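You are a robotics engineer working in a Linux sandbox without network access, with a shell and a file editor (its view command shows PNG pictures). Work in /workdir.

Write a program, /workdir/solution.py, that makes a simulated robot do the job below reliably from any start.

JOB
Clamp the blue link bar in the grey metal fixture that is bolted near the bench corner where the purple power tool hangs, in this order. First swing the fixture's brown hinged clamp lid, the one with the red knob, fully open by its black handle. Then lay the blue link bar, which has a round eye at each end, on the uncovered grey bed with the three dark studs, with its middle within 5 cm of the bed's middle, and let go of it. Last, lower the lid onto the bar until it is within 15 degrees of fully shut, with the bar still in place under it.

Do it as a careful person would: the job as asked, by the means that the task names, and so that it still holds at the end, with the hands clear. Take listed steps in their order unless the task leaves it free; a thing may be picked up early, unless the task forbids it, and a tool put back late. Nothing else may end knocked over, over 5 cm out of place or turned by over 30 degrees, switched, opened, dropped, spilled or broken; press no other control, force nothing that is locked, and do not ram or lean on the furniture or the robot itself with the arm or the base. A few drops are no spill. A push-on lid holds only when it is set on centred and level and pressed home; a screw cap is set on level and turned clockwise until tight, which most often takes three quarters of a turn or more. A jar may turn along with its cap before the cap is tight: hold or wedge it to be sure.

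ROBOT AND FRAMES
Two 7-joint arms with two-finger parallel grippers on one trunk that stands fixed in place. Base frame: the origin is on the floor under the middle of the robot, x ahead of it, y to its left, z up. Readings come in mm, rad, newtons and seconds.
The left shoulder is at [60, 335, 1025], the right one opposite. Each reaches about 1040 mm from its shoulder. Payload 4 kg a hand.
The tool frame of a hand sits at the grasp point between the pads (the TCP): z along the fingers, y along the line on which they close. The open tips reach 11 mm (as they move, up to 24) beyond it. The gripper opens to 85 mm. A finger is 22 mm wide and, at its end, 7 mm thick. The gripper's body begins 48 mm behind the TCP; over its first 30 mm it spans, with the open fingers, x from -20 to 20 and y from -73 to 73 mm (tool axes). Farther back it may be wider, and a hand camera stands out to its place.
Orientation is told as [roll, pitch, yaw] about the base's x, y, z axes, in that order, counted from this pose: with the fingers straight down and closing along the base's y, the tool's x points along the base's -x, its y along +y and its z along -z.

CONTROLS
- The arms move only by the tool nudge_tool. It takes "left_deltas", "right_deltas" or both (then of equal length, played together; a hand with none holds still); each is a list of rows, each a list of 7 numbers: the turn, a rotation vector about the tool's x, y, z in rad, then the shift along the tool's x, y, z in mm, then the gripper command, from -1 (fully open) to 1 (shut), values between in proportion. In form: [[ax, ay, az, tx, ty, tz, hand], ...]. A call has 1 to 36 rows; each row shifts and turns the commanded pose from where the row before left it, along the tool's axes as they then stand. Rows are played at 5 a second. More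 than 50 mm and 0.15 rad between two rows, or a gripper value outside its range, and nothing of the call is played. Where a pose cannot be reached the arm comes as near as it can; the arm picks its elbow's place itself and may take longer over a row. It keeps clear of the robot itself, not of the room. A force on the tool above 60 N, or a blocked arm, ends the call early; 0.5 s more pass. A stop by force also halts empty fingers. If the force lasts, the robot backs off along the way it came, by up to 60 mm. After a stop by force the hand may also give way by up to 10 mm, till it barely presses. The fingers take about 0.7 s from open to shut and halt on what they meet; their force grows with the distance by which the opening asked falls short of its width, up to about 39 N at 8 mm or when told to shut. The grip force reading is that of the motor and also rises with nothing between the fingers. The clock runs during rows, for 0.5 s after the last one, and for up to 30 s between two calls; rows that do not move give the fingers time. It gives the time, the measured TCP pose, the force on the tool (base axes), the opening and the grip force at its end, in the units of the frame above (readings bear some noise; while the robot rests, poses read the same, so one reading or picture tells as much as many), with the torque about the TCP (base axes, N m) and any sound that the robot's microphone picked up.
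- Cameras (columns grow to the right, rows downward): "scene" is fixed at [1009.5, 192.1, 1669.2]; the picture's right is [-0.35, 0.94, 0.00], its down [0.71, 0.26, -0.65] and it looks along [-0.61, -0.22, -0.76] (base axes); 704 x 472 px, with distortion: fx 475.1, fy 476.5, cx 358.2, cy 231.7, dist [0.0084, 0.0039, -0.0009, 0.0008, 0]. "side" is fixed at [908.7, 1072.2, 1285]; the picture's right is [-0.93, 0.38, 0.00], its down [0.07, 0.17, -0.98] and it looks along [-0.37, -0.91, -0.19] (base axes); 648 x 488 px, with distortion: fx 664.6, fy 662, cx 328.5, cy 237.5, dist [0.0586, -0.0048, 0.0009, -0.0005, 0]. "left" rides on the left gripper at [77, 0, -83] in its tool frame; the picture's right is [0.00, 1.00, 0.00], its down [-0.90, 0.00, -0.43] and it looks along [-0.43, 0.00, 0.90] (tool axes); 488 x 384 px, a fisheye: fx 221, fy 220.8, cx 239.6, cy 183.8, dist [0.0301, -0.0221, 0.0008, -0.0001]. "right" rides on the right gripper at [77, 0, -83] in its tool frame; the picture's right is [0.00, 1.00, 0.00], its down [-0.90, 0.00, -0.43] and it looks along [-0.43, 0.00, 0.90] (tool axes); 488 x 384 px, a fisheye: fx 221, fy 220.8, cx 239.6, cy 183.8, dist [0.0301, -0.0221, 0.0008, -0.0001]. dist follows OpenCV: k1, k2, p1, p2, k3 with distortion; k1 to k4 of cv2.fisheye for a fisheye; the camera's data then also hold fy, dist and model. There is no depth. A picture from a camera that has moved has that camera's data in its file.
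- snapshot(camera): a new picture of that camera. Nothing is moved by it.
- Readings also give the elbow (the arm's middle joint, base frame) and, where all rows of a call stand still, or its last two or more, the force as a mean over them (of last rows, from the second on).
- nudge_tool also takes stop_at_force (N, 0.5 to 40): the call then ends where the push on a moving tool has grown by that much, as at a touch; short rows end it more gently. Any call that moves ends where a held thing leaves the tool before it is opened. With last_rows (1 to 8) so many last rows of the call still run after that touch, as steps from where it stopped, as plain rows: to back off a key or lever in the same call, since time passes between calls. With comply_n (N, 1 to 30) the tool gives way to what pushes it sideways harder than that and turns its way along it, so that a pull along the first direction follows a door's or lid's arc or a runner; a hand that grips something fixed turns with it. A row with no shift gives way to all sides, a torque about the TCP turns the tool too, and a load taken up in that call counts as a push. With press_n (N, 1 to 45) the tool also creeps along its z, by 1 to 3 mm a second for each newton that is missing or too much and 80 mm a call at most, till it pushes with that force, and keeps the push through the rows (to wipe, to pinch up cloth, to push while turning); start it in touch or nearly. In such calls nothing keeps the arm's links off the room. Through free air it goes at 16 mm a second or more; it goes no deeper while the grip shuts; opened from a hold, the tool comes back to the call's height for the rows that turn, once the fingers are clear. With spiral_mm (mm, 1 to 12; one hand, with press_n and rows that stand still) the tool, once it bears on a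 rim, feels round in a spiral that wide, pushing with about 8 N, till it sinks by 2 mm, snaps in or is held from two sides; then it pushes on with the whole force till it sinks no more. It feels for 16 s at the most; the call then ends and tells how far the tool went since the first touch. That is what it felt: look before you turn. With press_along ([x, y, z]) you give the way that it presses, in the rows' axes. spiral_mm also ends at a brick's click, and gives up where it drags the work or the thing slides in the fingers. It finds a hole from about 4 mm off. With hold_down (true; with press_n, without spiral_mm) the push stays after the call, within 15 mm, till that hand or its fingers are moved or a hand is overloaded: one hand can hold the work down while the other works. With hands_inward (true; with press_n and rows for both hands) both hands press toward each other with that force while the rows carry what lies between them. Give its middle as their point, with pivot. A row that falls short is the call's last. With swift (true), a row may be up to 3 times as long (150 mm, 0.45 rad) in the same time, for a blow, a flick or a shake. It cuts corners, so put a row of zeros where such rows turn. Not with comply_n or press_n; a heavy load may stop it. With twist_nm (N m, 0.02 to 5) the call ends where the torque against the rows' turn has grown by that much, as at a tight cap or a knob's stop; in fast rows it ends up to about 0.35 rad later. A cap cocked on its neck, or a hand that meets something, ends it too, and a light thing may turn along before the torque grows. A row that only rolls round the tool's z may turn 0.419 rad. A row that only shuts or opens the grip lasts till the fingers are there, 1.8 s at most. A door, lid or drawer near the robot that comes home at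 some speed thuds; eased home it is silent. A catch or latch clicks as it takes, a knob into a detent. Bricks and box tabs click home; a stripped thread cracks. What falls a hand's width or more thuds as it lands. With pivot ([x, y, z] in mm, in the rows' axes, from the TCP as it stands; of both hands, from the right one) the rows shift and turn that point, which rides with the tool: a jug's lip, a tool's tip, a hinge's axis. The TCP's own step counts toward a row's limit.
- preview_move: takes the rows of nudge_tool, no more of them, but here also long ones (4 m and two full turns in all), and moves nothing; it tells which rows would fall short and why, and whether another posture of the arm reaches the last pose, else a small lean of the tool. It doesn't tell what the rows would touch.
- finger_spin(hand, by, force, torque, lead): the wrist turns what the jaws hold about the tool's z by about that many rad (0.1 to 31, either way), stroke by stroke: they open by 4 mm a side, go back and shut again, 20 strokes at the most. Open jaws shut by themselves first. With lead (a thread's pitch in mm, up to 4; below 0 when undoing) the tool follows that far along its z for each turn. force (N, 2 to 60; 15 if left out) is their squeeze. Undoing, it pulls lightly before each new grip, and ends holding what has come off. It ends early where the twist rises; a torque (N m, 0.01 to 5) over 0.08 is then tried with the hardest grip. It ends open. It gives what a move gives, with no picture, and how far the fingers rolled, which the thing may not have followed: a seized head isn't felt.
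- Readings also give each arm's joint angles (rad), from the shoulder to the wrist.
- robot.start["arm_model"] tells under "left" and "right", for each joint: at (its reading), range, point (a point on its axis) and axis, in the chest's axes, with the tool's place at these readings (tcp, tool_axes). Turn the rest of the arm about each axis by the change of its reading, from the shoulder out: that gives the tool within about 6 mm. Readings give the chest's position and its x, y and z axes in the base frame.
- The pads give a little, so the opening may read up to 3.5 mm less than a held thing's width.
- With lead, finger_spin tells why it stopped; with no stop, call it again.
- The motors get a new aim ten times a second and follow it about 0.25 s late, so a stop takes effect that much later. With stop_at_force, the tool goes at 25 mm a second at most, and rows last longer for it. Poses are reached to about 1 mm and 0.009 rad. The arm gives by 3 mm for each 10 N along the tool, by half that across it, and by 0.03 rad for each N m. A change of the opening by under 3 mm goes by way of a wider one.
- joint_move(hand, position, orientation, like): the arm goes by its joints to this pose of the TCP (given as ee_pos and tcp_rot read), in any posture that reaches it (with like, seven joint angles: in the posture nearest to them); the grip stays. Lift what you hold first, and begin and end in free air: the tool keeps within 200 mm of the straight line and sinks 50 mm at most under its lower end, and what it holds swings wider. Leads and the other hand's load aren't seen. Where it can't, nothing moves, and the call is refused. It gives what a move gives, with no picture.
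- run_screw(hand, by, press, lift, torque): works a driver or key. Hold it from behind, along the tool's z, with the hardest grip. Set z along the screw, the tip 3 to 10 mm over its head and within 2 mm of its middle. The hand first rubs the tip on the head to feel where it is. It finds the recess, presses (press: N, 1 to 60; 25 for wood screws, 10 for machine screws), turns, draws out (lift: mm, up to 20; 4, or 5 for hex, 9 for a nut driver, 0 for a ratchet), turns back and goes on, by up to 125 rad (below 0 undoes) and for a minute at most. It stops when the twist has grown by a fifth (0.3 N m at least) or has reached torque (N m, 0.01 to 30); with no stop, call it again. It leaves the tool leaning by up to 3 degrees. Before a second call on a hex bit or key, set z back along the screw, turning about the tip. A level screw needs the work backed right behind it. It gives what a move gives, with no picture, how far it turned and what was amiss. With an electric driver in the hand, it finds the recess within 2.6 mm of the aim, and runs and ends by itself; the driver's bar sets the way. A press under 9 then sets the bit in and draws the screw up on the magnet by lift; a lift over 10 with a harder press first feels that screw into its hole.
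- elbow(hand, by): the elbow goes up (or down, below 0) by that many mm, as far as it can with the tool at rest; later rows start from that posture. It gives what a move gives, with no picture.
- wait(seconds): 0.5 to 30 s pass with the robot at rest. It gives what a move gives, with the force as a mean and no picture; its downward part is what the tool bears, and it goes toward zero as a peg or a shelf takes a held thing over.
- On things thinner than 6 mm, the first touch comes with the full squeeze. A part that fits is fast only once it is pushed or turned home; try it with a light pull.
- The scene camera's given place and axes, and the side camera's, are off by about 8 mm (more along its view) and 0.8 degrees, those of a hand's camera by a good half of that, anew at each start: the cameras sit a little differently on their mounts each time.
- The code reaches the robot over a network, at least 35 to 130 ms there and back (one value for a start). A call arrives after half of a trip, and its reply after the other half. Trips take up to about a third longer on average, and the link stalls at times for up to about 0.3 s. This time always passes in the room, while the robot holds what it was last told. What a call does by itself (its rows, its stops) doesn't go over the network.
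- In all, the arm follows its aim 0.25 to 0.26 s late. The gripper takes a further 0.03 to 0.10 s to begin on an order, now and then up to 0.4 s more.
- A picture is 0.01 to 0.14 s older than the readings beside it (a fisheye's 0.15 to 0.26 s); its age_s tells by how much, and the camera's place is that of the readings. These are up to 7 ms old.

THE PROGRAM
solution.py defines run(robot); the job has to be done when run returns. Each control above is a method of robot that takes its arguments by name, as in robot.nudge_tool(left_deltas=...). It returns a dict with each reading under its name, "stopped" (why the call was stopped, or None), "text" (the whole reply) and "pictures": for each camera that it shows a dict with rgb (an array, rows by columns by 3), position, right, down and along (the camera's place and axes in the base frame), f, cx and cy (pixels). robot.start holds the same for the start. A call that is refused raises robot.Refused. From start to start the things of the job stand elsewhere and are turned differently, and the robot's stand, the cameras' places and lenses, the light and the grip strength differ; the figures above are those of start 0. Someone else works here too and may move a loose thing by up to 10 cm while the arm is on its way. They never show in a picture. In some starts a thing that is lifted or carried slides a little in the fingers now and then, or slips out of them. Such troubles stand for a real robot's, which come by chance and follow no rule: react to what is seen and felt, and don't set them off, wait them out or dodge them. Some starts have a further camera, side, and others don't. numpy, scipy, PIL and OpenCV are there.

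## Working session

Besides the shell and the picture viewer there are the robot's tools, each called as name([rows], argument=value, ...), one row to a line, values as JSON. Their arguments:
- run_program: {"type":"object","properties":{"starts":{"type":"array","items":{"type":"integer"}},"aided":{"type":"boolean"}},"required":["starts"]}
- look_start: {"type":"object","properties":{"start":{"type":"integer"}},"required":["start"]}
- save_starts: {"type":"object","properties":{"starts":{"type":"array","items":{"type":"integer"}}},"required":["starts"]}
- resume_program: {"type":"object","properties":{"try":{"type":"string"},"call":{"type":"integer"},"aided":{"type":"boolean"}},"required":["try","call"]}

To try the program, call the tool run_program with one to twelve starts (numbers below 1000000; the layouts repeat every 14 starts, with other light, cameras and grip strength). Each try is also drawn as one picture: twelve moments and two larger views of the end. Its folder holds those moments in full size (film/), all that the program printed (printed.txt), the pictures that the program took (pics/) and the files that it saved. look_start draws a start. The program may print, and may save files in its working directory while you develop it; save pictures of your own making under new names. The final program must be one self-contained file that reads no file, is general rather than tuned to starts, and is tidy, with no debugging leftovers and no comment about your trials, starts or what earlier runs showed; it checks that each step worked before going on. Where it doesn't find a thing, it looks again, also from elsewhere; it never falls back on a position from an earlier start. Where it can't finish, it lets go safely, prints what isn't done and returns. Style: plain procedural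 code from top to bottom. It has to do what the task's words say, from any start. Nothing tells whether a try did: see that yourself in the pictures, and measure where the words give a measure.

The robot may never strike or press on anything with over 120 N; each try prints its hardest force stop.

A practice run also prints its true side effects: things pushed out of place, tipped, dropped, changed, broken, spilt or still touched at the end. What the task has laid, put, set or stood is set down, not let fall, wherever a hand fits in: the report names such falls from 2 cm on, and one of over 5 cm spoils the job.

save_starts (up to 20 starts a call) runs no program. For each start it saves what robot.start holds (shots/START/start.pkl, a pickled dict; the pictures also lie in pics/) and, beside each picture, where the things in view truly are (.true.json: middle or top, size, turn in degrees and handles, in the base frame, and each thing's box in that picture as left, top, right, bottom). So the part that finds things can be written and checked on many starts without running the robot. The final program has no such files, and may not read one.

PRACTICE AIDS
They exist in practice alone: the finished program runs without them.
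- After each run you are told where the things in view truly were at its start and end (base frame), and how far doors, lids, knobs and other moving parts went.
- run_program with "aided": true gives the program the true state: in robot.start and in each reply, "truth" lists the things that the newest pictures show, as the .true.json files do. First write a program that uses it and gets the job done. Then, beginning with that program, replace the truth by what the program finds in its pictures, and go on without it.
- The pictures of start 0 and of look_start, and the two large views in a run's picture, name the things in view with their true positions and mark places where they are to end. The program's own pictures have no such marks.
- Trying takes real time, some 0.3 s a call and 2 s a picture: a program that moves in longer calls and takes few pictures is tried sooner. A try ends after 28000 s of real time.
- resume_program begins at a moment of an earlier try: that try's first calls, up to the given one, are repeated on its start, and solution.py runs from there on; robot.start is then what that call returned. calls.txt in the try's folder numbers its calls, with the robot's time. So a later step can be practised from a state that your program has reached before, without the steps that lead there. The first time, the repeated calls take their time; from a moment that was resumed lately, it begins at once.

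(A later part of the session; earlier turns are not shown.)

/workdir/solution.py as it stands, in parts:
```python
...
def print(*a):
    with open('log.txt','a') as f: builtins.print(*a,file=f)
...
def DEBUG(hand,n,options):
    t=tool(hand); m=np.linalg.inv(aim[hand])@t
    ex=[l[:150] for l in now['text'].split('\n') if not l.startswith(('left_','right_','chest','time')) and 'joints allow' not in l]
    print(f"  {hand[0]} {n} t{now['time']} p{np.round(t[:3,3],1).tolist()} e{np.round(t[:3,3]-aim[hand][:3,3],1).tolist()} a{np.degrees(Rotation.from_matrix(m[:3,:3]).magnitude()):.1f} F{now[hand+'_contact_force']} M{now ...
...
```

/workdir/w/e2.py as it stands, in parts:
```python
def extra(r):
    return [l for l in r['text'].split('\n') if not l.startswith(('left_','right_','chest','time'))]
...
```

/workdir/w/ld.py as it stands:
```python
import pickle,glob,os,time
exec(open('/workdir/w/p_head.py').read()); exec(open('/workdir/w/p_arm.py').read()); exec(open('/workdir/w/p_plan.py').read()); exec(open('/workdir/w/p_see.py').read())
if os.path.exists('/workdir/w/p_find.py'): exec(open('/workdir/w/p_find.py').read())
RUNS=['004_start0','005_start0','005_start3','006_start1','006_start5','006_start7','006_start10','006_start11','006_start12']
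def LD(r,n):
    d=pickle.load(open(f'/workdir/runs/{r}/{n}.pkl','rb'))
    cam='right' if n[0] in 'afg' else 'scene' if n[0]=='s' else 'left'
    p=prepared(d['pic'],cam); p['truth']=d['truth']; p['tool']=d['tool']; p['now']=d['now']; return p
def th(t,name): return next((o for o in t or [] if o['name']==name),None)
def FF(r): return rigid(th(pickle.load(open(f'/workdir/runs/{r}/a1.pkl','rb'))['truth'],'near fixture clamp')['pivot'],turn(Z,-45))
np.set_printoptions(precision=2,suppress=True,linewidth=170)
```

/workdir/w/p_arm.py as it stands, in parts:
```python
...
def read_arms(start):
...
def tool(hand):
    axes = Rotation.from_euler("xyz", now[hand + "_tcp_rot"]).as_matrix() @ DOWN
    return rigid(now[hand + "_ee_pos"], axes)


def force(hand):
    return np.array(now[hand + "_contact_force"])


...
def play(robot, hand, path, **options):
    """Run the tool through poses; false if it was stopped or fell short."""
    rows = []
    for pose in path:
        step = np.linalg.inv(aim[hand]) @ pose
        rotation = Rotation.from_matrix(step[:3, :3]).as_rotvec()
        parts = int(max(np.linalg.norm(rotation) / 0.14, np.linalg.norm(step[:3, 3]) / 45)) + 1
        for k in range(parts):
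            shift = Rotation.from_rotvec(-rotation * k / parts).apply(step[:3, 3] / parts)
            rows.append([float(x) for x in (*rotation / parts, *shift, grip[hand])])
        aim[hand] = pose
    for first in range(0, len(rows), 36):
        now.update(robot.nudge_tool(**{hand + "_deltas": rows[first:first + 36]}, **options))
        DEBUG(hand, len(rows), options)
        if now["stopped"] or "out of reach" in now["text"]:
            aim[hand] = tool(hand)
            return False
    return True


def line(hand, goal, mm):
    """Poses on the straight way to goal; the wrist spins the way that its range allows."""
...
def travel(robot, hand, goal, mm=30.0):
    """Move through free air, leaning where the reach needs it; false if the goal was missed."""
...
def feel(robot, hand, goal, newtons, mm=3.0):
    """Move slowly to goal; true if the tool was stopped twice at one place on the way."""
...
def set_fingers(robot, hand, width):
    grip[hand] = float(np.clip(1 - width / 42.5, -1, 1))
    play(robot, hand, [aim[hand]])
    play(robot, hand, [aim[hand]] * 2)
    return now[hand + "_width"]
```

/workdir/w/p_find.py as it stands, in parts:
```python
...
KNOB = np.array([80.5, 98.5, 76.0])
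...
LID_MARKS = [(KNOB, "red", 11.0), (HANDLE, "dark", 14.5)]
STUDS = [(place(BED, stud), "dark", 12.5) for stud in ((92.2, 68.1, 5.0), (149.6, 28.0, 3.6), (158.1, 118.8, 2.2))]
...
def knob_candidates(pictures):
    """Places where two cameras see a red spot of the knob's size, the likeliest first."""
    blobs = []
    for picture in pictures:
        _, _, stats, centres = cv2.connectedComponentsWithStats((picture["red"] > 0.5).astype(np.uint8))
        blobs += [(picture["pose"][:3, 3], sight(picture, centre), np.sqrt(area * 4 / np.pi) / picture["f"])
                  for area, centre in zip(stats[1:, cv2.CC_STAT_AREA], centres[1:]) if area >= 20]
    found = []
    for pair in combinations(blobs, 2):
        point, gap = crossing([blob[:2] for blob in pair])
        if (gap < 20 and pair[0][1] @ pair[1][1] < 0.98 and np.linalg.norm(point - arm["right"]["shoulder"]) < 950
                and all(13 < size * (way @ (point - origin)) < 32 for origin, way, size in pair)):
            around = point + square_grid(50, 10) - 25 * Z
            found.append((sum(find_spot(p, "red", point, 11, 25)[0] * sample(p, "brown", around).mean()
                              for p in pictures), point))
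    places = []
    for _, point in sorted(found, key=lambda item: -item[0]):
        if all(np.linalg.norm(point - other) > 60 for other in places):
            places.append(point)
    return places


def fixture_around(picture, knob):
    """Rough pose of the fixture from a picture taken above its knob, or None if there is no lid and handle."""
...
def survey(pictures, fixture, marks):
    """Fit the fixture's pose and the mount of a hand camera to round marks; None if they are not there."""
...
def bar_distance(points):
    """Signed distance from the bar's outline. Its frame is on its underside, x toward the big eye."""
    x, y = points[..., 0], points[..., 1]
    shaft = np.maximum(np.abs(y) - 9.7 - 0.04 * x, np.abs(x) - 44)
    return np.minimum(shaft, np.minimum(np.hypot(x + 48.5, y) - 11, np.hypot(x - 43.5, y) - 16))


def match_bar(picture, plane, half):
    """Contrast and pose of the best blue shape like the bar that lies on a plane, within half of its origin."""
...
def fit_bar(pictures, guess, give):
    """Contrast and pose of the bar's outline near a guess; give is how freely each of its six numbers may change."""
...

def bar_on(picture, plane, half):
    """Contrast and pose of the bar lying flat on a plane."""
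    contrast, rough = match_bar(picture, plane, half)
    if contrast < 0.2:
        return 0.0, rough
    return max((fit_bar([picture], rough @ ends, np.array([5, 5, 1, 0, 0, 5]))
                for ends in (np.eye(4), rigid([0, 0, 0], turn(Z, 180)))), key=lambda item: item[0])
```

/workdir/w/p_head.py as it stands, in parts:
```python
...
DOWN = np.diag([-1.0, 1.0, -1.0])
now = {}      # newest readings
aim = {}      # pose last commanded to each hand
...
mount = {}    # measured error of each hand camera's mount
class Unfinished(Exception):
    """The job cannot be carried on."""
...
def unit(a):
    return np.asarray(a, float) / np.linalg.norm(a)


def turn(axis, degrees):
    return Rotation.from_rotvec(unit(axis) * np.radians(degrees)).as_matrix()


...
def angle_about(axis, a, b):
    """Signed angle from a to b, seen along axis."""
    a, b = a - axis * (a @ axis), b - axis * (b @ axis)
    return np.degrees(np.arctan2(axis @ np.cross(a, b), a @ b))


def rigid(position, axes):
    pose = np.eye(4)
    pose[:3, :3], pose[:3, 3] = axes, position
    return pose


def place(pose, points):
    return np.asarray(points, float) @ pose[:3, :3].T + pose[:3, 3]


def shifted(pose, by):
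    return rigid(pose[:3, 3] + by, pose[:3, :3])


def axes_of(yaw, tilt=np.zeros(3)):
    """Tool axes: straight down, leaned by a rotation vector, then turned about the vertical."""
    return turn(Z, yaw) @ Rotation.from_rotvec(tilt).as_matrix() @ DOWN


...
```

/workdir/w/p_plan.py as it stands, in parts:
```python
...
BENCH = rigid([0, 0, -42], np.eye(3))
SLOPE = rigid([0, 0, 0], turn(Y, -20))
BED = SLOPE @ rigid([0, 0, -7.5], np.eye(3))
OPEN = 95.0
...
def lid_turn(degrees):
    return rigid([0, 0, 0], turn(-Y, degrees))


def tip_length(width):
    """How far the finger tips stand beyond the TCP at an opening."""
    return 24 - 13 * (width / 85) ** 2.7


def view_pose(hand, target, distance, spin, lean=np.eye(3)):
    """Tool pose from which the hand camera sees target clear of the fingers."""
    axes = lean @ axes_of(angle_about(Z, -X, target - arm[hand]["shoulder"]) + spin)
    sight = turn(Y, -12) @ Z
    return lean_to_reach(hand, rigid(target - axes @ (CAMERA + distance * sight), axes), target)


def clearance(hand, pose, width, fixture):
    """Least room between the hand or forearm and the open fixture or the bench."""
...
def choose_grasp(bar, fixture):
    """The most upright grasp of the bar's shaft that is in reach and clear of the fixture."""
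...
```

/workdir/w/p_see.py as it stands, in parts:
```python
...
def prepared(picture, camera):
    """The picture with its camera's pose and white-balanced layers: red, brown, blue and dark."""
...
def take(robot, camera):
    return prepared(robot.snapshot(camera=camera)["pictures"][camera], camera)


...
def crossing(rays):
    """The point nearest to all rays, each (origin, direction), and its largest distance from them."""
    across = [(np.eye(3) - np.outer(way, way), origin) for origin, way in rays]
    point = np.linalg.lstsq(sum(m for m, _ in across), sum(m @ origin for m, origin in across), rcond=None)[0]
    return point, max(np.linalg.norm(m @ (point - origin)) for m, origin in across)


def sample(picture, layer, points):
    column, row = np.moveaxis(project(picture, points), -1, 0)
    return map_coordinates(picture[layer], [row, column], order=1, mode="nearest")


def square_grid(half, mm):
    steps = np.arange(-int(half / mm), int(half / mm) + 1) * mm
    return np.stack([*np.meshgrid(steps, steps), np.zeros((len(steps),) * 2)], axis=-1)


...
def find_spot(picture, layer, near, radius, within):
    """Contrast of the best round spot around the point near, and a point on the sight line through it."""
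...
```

```bash
cd /workdir; python3 - <<'E'
import re
s=open('w/p_arm.py').read(); s=s.replace("        DEBUG(hand, len(rows), options)\n",""); open('w/p_arm.py','w').write(s)
s=open('w/p_find.py').read()
s=re.sub(r"    print\('(AROUND|SURVEY)'.*\n","",s)
s=s.replace('''            around = point + square_grid(50, 10) - 25 * Z
''','''            point, _ = crossing([(origin, way) for origin, way, _ in blobs
                                 if np.linalg.norm(np.cross(point - origin, way)) < 35])
            around = point + square_grid(50, 10) - 25 * Z
''')
a=s.index('def bar_on(')
s=s[:a]+'''def bar_in(pictures, fixture, near):
    """Pose of the bar as two close pictures show it around the point near, or None."""
    found = []
    for plane in (fixture @ BENCH, fixture @ BED):
        x, y, height = place(np.linalg.inv(plane), near)
        contrast, rough = match_bar(pictures[0], plane @ rigid([x, y, 0], np.eye(3)), 90)
        if contrast > 0.25:
            for ends in (np.eye(4), rigid([0, 0, 0], turn(Z, 180))):
                flat = fit_bar(pictures, rough @ ends, np.array([6, 6, 0, 0, 0, 6]))
                contrast, askew = fit_bar(pictures, flat[1], np.array([6, 6, 12, 0, 12, 6]))
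                found += [flat, (contrast - 0.08, askew)]
    contrast, bar = max(found, key=lambda item: item[0], default=(0, None))
    return bar if contrast > 0.3 else None
'''
open('w/p_find.py','w').write(s)
s=open('w/p_plan.py').read()
s=re.sub(r" +print\('GRASP'.*\n","",s)
open('w/p_plan.py','w').write(s)
E
cat > w/p_lid.py <<'E'

# ---------------------------------------------------------------- the lid, worked by the right hand

PARK = {"left": rigid([330, 330, 1200], axes_of(90)), "right": rigid([330, -330, 1200], axes_of(-90))}
LOOKOUTS = [(450, -100), (600, 50), (600, -300), (400, 150)]
HANDLE_GRASP = rigid([51.6, 3.5, 100], turn(Y, 43) @ DOWN)


def must(done, trouble):
    if not done:
        raise Unfinished(trouble)


def rise(robot, hand, height):
    travel(robot, hand, shifted(tool(hand), max(0.0, height - tool(hand)[2, 3]) * Z))


def park(robot, hand):
    rise(robot, hand, PARK[hand][2, 3] - 30)
    must(travel(robot, hand, PARK[hand]), f"the {hand} hand could not be drawn back")


def look_at(robot, hand, fixture, target, distance, spin, roll, pitch):
    """A picture of a point of the fixture, with the hand leaned about the fixture's x and y."""
    lean = turn(fixture[:3, 0], roll) @ turn(fixture[:3, 1], pitch)
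    travel(robot, hand, view_pose(hand, place(fixture, target), distance, spin, lean))
    return take(robot, hand)


def find_fixture(robot):
    """Pose of the fixture: origin on the hinge, y along it, x toward the bed, z up."""
    pictures = [prepared(picture, camera) for camera, picture in robot.start["pictures"].items()]
    for lookout in LOOKOUTS + [None]:
        for knob in knob_candidates(pictures)[:1]:
            travel(robot, "right", view_pose("right", knob + 25 * Z, 250, 90))
            above = take(robot, "right")
            rough = fixture_around(above, knob)
            if rough is not None:
                views = [look_at(robot, "right", rough, [70, 60, 90], 220, *view)
                         for view in ((90, -25, 0), (0, 0, 25), (-90, 0, -20))]
                fixture = survey([above] + views, rough, LID_MARKS)
                if fixture is not None:
                    return fixture
        if lookout:
            travel(robot, "right", rigid([*lookout, 1250], PARK["right"][:3, :3]))
            pictures = [take(robot, "right"), take(robot, "scene")] + [p for p in pictures if p["camera"] != "scene"]
    raise Unfinished("the fixture was not found")


def lid_angle(robot, fixture, expected):
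    """How far the lid stands open, going by its knob, and the picture that showed it."""
    for angle in (expected, 50, 0, OPEN):
        rise(robot, "right", fixture[2, 3] + 210)
        picture = look_at(robot, "right", fixture, place(lid_turn(angle), [70, 70, 70]),
                          220 + 0.7 * angle, 0.9 * angle, 0, 20 - 0.3 * angle)
        contrast, degrees = max((find_spot(picture, "red", place(fixture @ lid_turn(a), KNOB), 11, 1.5)[0], a)
                                for a in range(-5, 106))
        if contrast > 0.4:
            return degrees, picture
    raise Unfinished("the lid's knob was not seen")


def swing_lid(robot, fixture, start, end):
    """Lead the held lid round its hinge toward end until it meets something; false if it met nothing."""
    handle = place(np.linalg.inv(fixture @ lid_turn(start)), tool("right")[:3, 3])
    grasp = np.linalg.inv(fixture @ lid_turn(start)) @ aim["right"]
    led, last_stop = start, np.inf
    for _ in range(25):
        near_end = abs(end - led) < 33
        step = np.clip(end - led, -9, 9) if near_end else 12 * np.sign(end - led)
        if abs(step) < 0.5 or now["right_width"] < 20:
            return False
        angles = np.linspace(led, led + step, 13 if near_end else 5)[1:]
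        led += step
        if not play(robot, "right", [fixture @ lid_turn(a) @ grasp for a in angles],
                    stop_at_force=11 if near_end else 25):
            led = angle_about(-Y, handle, place(np.linalg.inv(fixture), tool("right")[:3, 3]))
            if abs(led - last_stop) < 1:
                return True
            last_stop, grasp = led, np.linalg.inv(fixture @ lid_turn(led)) @ aim["right"]
        # Give way to whatever pulls across the handle's arc.
        pull, outward = (fixture @ lid_turn(led))[:3, :3].T @ force("right"), unit(handle * [1, 0, 1])
        grasp = shifted(grasp, 0.15 * (outward * (pull @ outward) + Y * pull[1]))
    return False


def move_lid(robot, fixture, start, end):
    """Take the handle, swing the lid toward end and let go; true if the lid came to a stop."""
    away = fixture[:3, :3] @ [-20, 0, 58]
    pose = fixture @ lid_turn(start) @ HANDLE_GRASP
    set_fingers(robot, "right", 60)
    rise(robot, "right", fixture[2, 3] + 200)
    above = shifted(pose, away + (fixture[2, 3] + 200 - pose[2, 3] - away[2]) * Z)
    reached = (travel(robot, "right", above) and travel(robot, "right", shifted(pose, away))
               and not feel(robot, "right", pose, 8, 5))
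    stopped = reached and 24 < set_fingers(robot, "right", 0) < 36 and swing_lid(robot, fixture, start, end)
    set_fingers(robot, "right", 60)
    travel(robot, "right", shifted(tool("right"), away))
    return stopped


def open_lid(robot, fixture, angle):
    for _ in range(3):
        stopped = move_lid(robot, fixture, angle, OPEN + 17)
        angle, _ = lid_angle(robot, fixture, OPEN)
        if stopped and angle > OPEN - 6:
            return park(robot, "right")
    raise Unfinished("the lid did not open fully")


def lower_lid(robot, fixture, bar):
    """Lower the lid; the angle at which it rests, and whether the bar shows under it where it was laid."""
    angle = OPEN
    for _ in range(3):
        stopped = move_lid(robot, fixture, angle, -15)
        angle, picture = lid_angle(robot, fixture, 0)
        if stopped:
            break
    top = square_grid(60, 2.0)
    top = place(bar, top[bar_distance(top) < 0] + 14 * Z)
    for spin, roll, pitch in ((0, 0, 0), (90, -30, 0), (-90, 25, 20), (None,) * 3):
        if sample(picture, "blue", top).mean() > 0.08:
            return angle, True
        if spin is not None:
            picture = look_at(robot, "right", fixture, [100, 75, 60], 250, spin, roll, pitch)
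    return angle, False
E
cat > w/p_bar.py <<'E'

# ---------------------------------------------------------------- the bar, moved by the left hand

BED_MIDDLE = np.array([116.0, 76.0, 0.0])
BY_THE_FIXTURE = np.array([45.0, 275.0, 0.0])


def reach_over(robot, goal, fixture, mm=30.0):
    """Take the left hand to goal, over the top of the fixture where the straight way is not clear."""
    rooms = [clearance("left", pose, now["left_width"], fixture) for pose in line("left", goal, 12)]
    if min(rooms) < min(15, rooms[0] - 1, rooms[-1] - 1):
        rise(robot, "left", fixture[2, 3] + 230)
        travel(robot, "left", shifted(goal, max(0.0, fixture[2, 3] + 230 - goal[2, 3]) * Z))
    return travel(robot, "left", goal, mm)


def look_down(robot, fixture, target, distance, roll):
    """A picture of a point from the left hand, taken from as near as the fixture leaves room for."""
    for distance in range(distance, 500, 20):
        pose = view_pose("left", target, distance, 0, turn(fixture[:3, 0], roll))
        if clearance("left", pose, now["left_width"], fixture) > 25:
            break
    reach_over(robot, pose, fixture)
    return take(robot, "left")


def find_bed(robot, fixture):
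    """The fixture's pose as the left hand sees it, going by the three uncovered studs."""
    travel(robot, "left", rigid(place(fixture, [0, 120, 270]), PARK["left"][:3, :3]))
    for farther in (0, 40):
        pictures = [look_at(robot, "left", fixture, place(BED, [125, 72, 0]), distance + farther, *view)
                    for distance, *view in ((230, -90, 20, -10), (190, 0, 0, -15),
                                            (230, 90, 20, -10), (230, 90, -25, -10))]
        seen = survey(pictures, fixture, STUDS)
        if seen is not None:
            return seen
    raise Unfinished("the bed with its three studs was not seen")


def find_bar(robot, fixture):
    """Pose of the bar: looked for from where the hand is, from the scene camera, then from along the bench."""
    areas = [(fixture @ BENCH @ rigid([200, 330, 0], np.eye(3)), 280), (fixture @ BED @ rigid(BED_MIDDLE, np.eye(3)), 90),
             (fixture @ BENCH @ rigid([200, -130, 0], np.eye(3)), 280)]
    for source in ("left", "scene", (60, 300), (80, 520), (110, 80), (280, 380), (80, -150)):
        if isinstance(source, str):
            picture = take(robot, source)
        else:
            picture = look_down(robot, fixture, place(fixture @ BENCH, [*source, 0]), 340, 0)
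        contrast, rough = max((match_bar(picture, *area) for area in areas), key=lambda item: item[0])
        if contrast > 0.35:
            near = rough[:3, 3]
            bar = bar_in([look_down(robot, fixture, near, 230, roll) for roll in (-20, 5)], fixture, near)
            if bar is not None:
                return bar
    raise Unfinished("the bar was not found")


def still_there(robot, bar):
    contrast, seen = fit_bar([take(robot, "left")], bar, np.array([5, 5, 1, 0, 0, 5]))
    return contrast > 0.3 and np.linalg.norm(place(seen, [[-50, 0, 0], [50, 0, 0]])
                                             - place(bar, [[-50, 0, 0], [50, 0, 0]]), axis=1).max() < 6


def holding():
    return 12 < now["left_width"] < 30


def pick_bar(robot, fixture, bar, pose, width):
    """Close the fingers on the bar at pose; false if it has moved or the grip missed."""
    up = bar[:3, 2]
    set_fingers(robot, "left", width)
    if not (reach_over(robot, shifted(pose, 70 * up), fixture) and still_there(robot, bar)
            and travel(robot, "left", shifted(pose, 22 * up), 12) and still_there(robot, bar)):
        return False
    if feel(robot, "left", shifted(pose, -12 * up), 4):
        if (tool("left")[:3, 3] - pose[:3, 3]) @ up > 6:
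            return False
        # The tips reach farther as they close.
        back = 2 - (pose[:3, 2] @ up) * (tip_length(20) - tip_length(width))
        play(robot, "left", [shifted(aim["left"], back * up)])
    if not still_there(robot, bar):
        return False
    set_fingers(robot, "left", 0)
    return holding()


def hold_on_bar(robot, expected):
    """The tool's pose in the frame of the held bar, as the hand camera shows it."""
    contrast, bar = fit_bar([take(robot, "left")], tool("left") @ np.linalg.inv(expected), np.array([8, 1, 3, 0, 5, 1]))
    return np.linalg.inv(bar) @ tool("left") if contrast > 0.3 else expected


def carry(robot, hold, poses, mm=15.0):
    """Lead the held bar through poses; false if it is lost or meets something."""
    return all(travel(robot, "left", pose @ hold, mm) and holding() for pose in poses)


def let_go(robot, up):
    """Open the left hand; a thing that it holds is first lowered until it rests."""
    if holding():
        feel(robot, "left", shifted(tool("left"), -150 * up), 6)
    set_fingers(robot, "left", max(32.0, now["left_width"]))
    travel(robot, "left", shifted(tool("left"), 40 * up), 8)


def bring_bar(robot, fixture, bar, hold, upright):
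    """Carry the held bar low over the bench and set it on the bed, or beside it for an upright grasp."""
    bench, bed = fixture @ BENCH, fixture @ BED
    over_bed = [bed @ rigid(point, turn(Z, 90)) for point in ([78, 125, 35], [122, 80, 25])]
    x, y, z = place(np.linalg.inv(bench), bar[:3, 3])
    up = bed[:3, 2]
    if y < 150:
        way = [shifted(bar, 30 * bar[:3, 2]), shifted(bar, max(30, 100 - z) * Z), over_bed[1]]
    else:
        lifted = shifted(bar, 25 * Z)
        way = [lifted, shifted(lifted, max(0, 250 - y) * bench[:3, 1])]
        if upright:
            way += [bench @ rigid(BY_THE_FIXTURE + 25 * Z, turn(Z, 90)),
                    bench @ rigid([50, 260, 95], SLOPE[:3, :3] @ turn(Z, 90)), *over_bed]
        else:
            way += [bench @ rigid(BY_THE_FIXTURE + 25 * Z, turn(Z, 0 if hold[0, 2] > 0 else 180))]
            up = Z
    if carry(robot, hold, way):
        carry(robot, hold_on_bar(robot, hold), way[-1:], 8)
    let_go(robot, up)


def lay_bar(robot, fixture):
    """Get the bar to lie flat on the middle of the bed; its pose there."""
    fixture = find_bed(robot, fixture)
    for _ in range(12):
        bar = find_bar(robot, fixture)
        on_bed = np.linalg.inv(fixture @ BED) @ bar
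        if np.linalg.norm(on_bed[:3, 3] - BED_MIDDLE) < 25 and on_bed[2, 3] < 7 and on_bed[2, 2] > 0.98:
            rise(robot, "left", fixture[2, 3] + 240)
            park(robot, "left")
            return bar
        grasp = choose_grasp(bar, fixture)
        must(grasp, "there is no room to grasp the bar")
        pose, width, hold, upright = grasp
        if pick_bar(robot, fixture, bar, pose, width):
            bring_bar(robot, fixture, bar, hold_on_bar(robot, hold), upright)
        else:
            set_fingers(robot, "left", width)
            travel(robot, "left", shifted(tool("left"), 40 * bar[:3, 2]), 12)
    raise Unfinished("the bar did not come to lie on the bed")


# ---------------------------------------------------------------- the job

def run(robot):
    now.update(robot.start)
    mount.clear()
    read_arms(robot.start)
    steps = ["opening the lid", "laying the bar on the bed", "lowering the lid onto the bar"]
    done = 0
    try:
        park(robot, "left")
        rise(robot, "right", 1200)
        fixture, angle = find_fixture(robot), 0
        for _ in range(3):
            done = 0
            open_lid(robot, fixture, angle)
            done = 1
            bar = lay_bar(robot, fixture)
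            done = 2
            angle, bar_in_place = lower_lid(robot, fixture, bar)
            if angle <= 12 and bar_in_place:
                park(robot, "right")
                print(f"Done: the lid rests on the bar, about {angle} degrees from fully shut.")
                return
        raise Unfinished("the lid did not come to rest on the bar")
    except (Unfinished, robot.Refused) as trouble:
        print(f"Not done: {', '.join(steps[done:])} ({trouble}).")
        let_go(robot, Z)
        set_fingers(robot, "right", 60)
        for hand in PARK:
            rise(robot, hand, PARK[hand][2, 3])
E
cat > w/dbg.py <<'E'


# ==== DEBUG WRAPPER
import pickle, builtins
def log(*a):
    with open('log.txt','a') as f: builtins.print(*a,file=f)
_truth={}; _n=[0]
class _Proxy:
    def __init__(s,r): s.r=r; s.start=r.start; s.Refused=r.Refused; s.note(r.start)
    def note(s,r):
        for o in r.get('truth') or []: _truth[o['name']]=o
    def nudge_tool(s,**k):
        r=s.r.nudge_tool(**k); s.note(r); _n[0]+=1
        hand='left' if 'left_deltas' in k else 'right'; p=np.array(r[hand+'_ee_pos'])
        if 'F' in _truth: p=place(np.linalg.inv(_truth['F']),p)
        ex=[l[:110] for l in r['text'].split('\n') if not l.startswith(('left_','right_','chest','time')) and 'joints allow' not in l]
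        log(f"  #{_n[0]} {hand[0]}{len(k[hand+'_deltas'])} t{r['time']} p{p.round(1).tolist()} F{r[hand+'_contact_force']} w{r[hand+'_width']} j{np.degrees(r[hand+'_joint angles'][6]):.0f}",k.get('stop_at_force',''),ex or '')
        return r
    def snapshot(s,camera):
        r=s.r.snapshot(camera=camera); s.note(r); _n[0]+=1
        pickle.dump({'pic':r['pictures'][camera],'cam':camera,'truth':r.get('truth'),'mount':dict(mount),'tool':tool(camera) if camera in arm else None},open(f'p{_n[0]:03d}.pkl','wb'))
        log(f'  #{_n[0]} snap',camera); return r
def _show(v):
    if isinstance(v,np.ndarray) and v.shape==(4,4):
        s=f"[{v[:3,3].round(1).tolist()} yaw{angle_about(Z,X,v[:3,0]):.1f} tilt{np.degrees(np.arccos(min(1,abs(v[2,2])))):.1f}]"
        if 'F' in _truth: s+=f"F{place(np.linalg.inv(_truth['F']),v[:3,3]).round().tolist()}"
        return s
    if isinstance(v,(tuple,list)): return '('+', '.join(_show(x) for x in v)+')'
    if isinstance(v,dict): return 'pic'
    if isinstance(v,np.ndarray): return str(v.round(1).tolist())
    if isinstance(v,(float,np.floating)): return f'{v:.2f}'
    return str(v)
def _wrap(name,extra=None):
    f=globals()[name]
    def g(*a,**k):
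        v=f(*a,**k)
        if name=='find_fixture': _truth['F']=v
        log(name.upper(),_show(v),extra() if extra else ''); return v
    globals()[name]=g
def _t(n,*keys):
    return lambda: 'TRUE '+str([_truth.get(n,{}).get(k) for k in keys]) if n in _truth else ''
for _f in ('knob_candidates','fixture_around','choose_grasp','pick_bar','carry','swing_lid','lower_lid','hold_on_bar','still_there','drag_bar','match_bar','fit_bar'):
    if _f in globals(): _wrap(_f)
_wrap('survey',lambda: str({k:(v[:3,3].round(1).tolist(),Rotation.from_matrix(v[:3,:3]).as_rotvec(degrees=True).round(2).tolist()) for k,v in mount.items()}))
_wrap('find_fixture',_t('near fixture clamp','pivot'))
_wrap('lid_angle',_t('near fixture clamp','now'))
_wrap('bar_in',_t('link arm','centre','yaw','tilt'))
_run=run
def run(robot): _run(_Proxy(robot))
E
cat > w/mk.sh <<'E'
cd /workdir
cat w/p_head.py w/p_arm.py w/p_plan.py w/p_see.py w/p_find.py w/p_lid.py w/p_bar.py > solution.py
[ "$1" = final ] || cat w/dbg.py >> solution.py
python3 -c "import solution" && rm -rf __pycache__
E
bash w/mk.sh
cat > w/t10.py <<'E'
exec(open('/workdir/w/ld.py').read())
for r in RUNS[1:]:
    mount.clear(); F=FF(r)
    P=[LD(r,n) for n in ('a0','a1','a2')]
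    t=time.time(); out=[]
    for p in P:
        G=fixture_around(p,place(F,KNOB)+[10,-12,14]); out.append(None if G is None else ((G[:3,3]-F[:3,3]).round().tolist(),round(angle_about(Z,X,G[:3,0]))))
    t1=time.time()
    G=survey(P,G,LID_MARKS)
    B=survey([LD(r,n) for n in ('b0','b1','b2')],G,STUDS)
    print(r,out,round((t1-t)/3,1),(G[:3,3]-F[:3,3]).round(1),round(angle_about(Z,X,G[:3,0]),1),(B[:3,3]-F[:3,3]).round(1),round(angle_about(Z,X,B[:3,0]),1),round(time.time()-t1,1))
E
python3 w/t10.py
```

```text
005_start0 [([-4.0, 4.0, 13.0], -50), ([2.0, 11.0, 14.0], -50), ([-2.0, 14.0, 8.0], -50)] 0.4 [-0.9  0.2 -0.4] -45.1 [ 0.   1.3 -2.9] -46.0 0.8
005_start3 [([3.0, -3.0, 16.0], -45), ([-1.0, 3.0, 13.0], -45), ([-6.0, 12.0, 8.0], -50)] 0.5 [-0.5  0.6 -3.2] -45.0 [ 1.1 -0.7 -4.9] -45.2 0.6
006_start1 [([2.0, 3.0, 9.0], -45), ([3.0, 10.0, 13.0], -50), ([-3.0, 1.0, 13.0], -50)] 0.4 [ 3.3  2.4 -7.9] -45.9 [ 1.9  0.7 -2.5] -45.6 0.6
006_start5 [([-5.0, 11.0, 8.0], -50), ([0.0, 11.0, 14.0], -50), ([-2.0, 4.0, 14.0], -50)] 0.4 [ 0.3 -0.3 -4. ] -45.4 [ 0.8 -2.2 -3.4] -45.4 0.5
006_start7 [([0.0, -0.0, 9.0], -45), ([-1.0, 7.0, 14.0], -50), ([-5.0, -6.0, 14.0], -45)] 0.3 [ 1.   0.  -5.1] -45.1 [ 2.7  0.8 -4.6] -46.0 0.6
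006_start10 [([-6.0, 12.0, 7.0], -50), ([-2.0, 15.0, 13.0], -50), ([1.0, 8.0, 16.0], -50)] 0.3 [-0.8  2.1  4. ] -45.6 [ 0.5  1.3 -0.9] -45.4 0.5
006_start11 [([-4.0, 18.0, 7.0], -50), ([6.0, 15.0, 13.0], -50), ([1.0, 2.0, 14.0], -50)] 0.3 [-0.2  1.   2.4] -45.2 [0.  1.8 0.8] -45.2 0.4
006_start12 [([-5.0, 18.0, 7.0], -50), ([7.0, 13.0, 13.0], -50), ([2.0, -1.0, 13.0], -50)] 0.3 [ 0.8 -0.1 -4.6] -45.1 [ 2.1 -0.2 -5.6] -45.7 0.5
```

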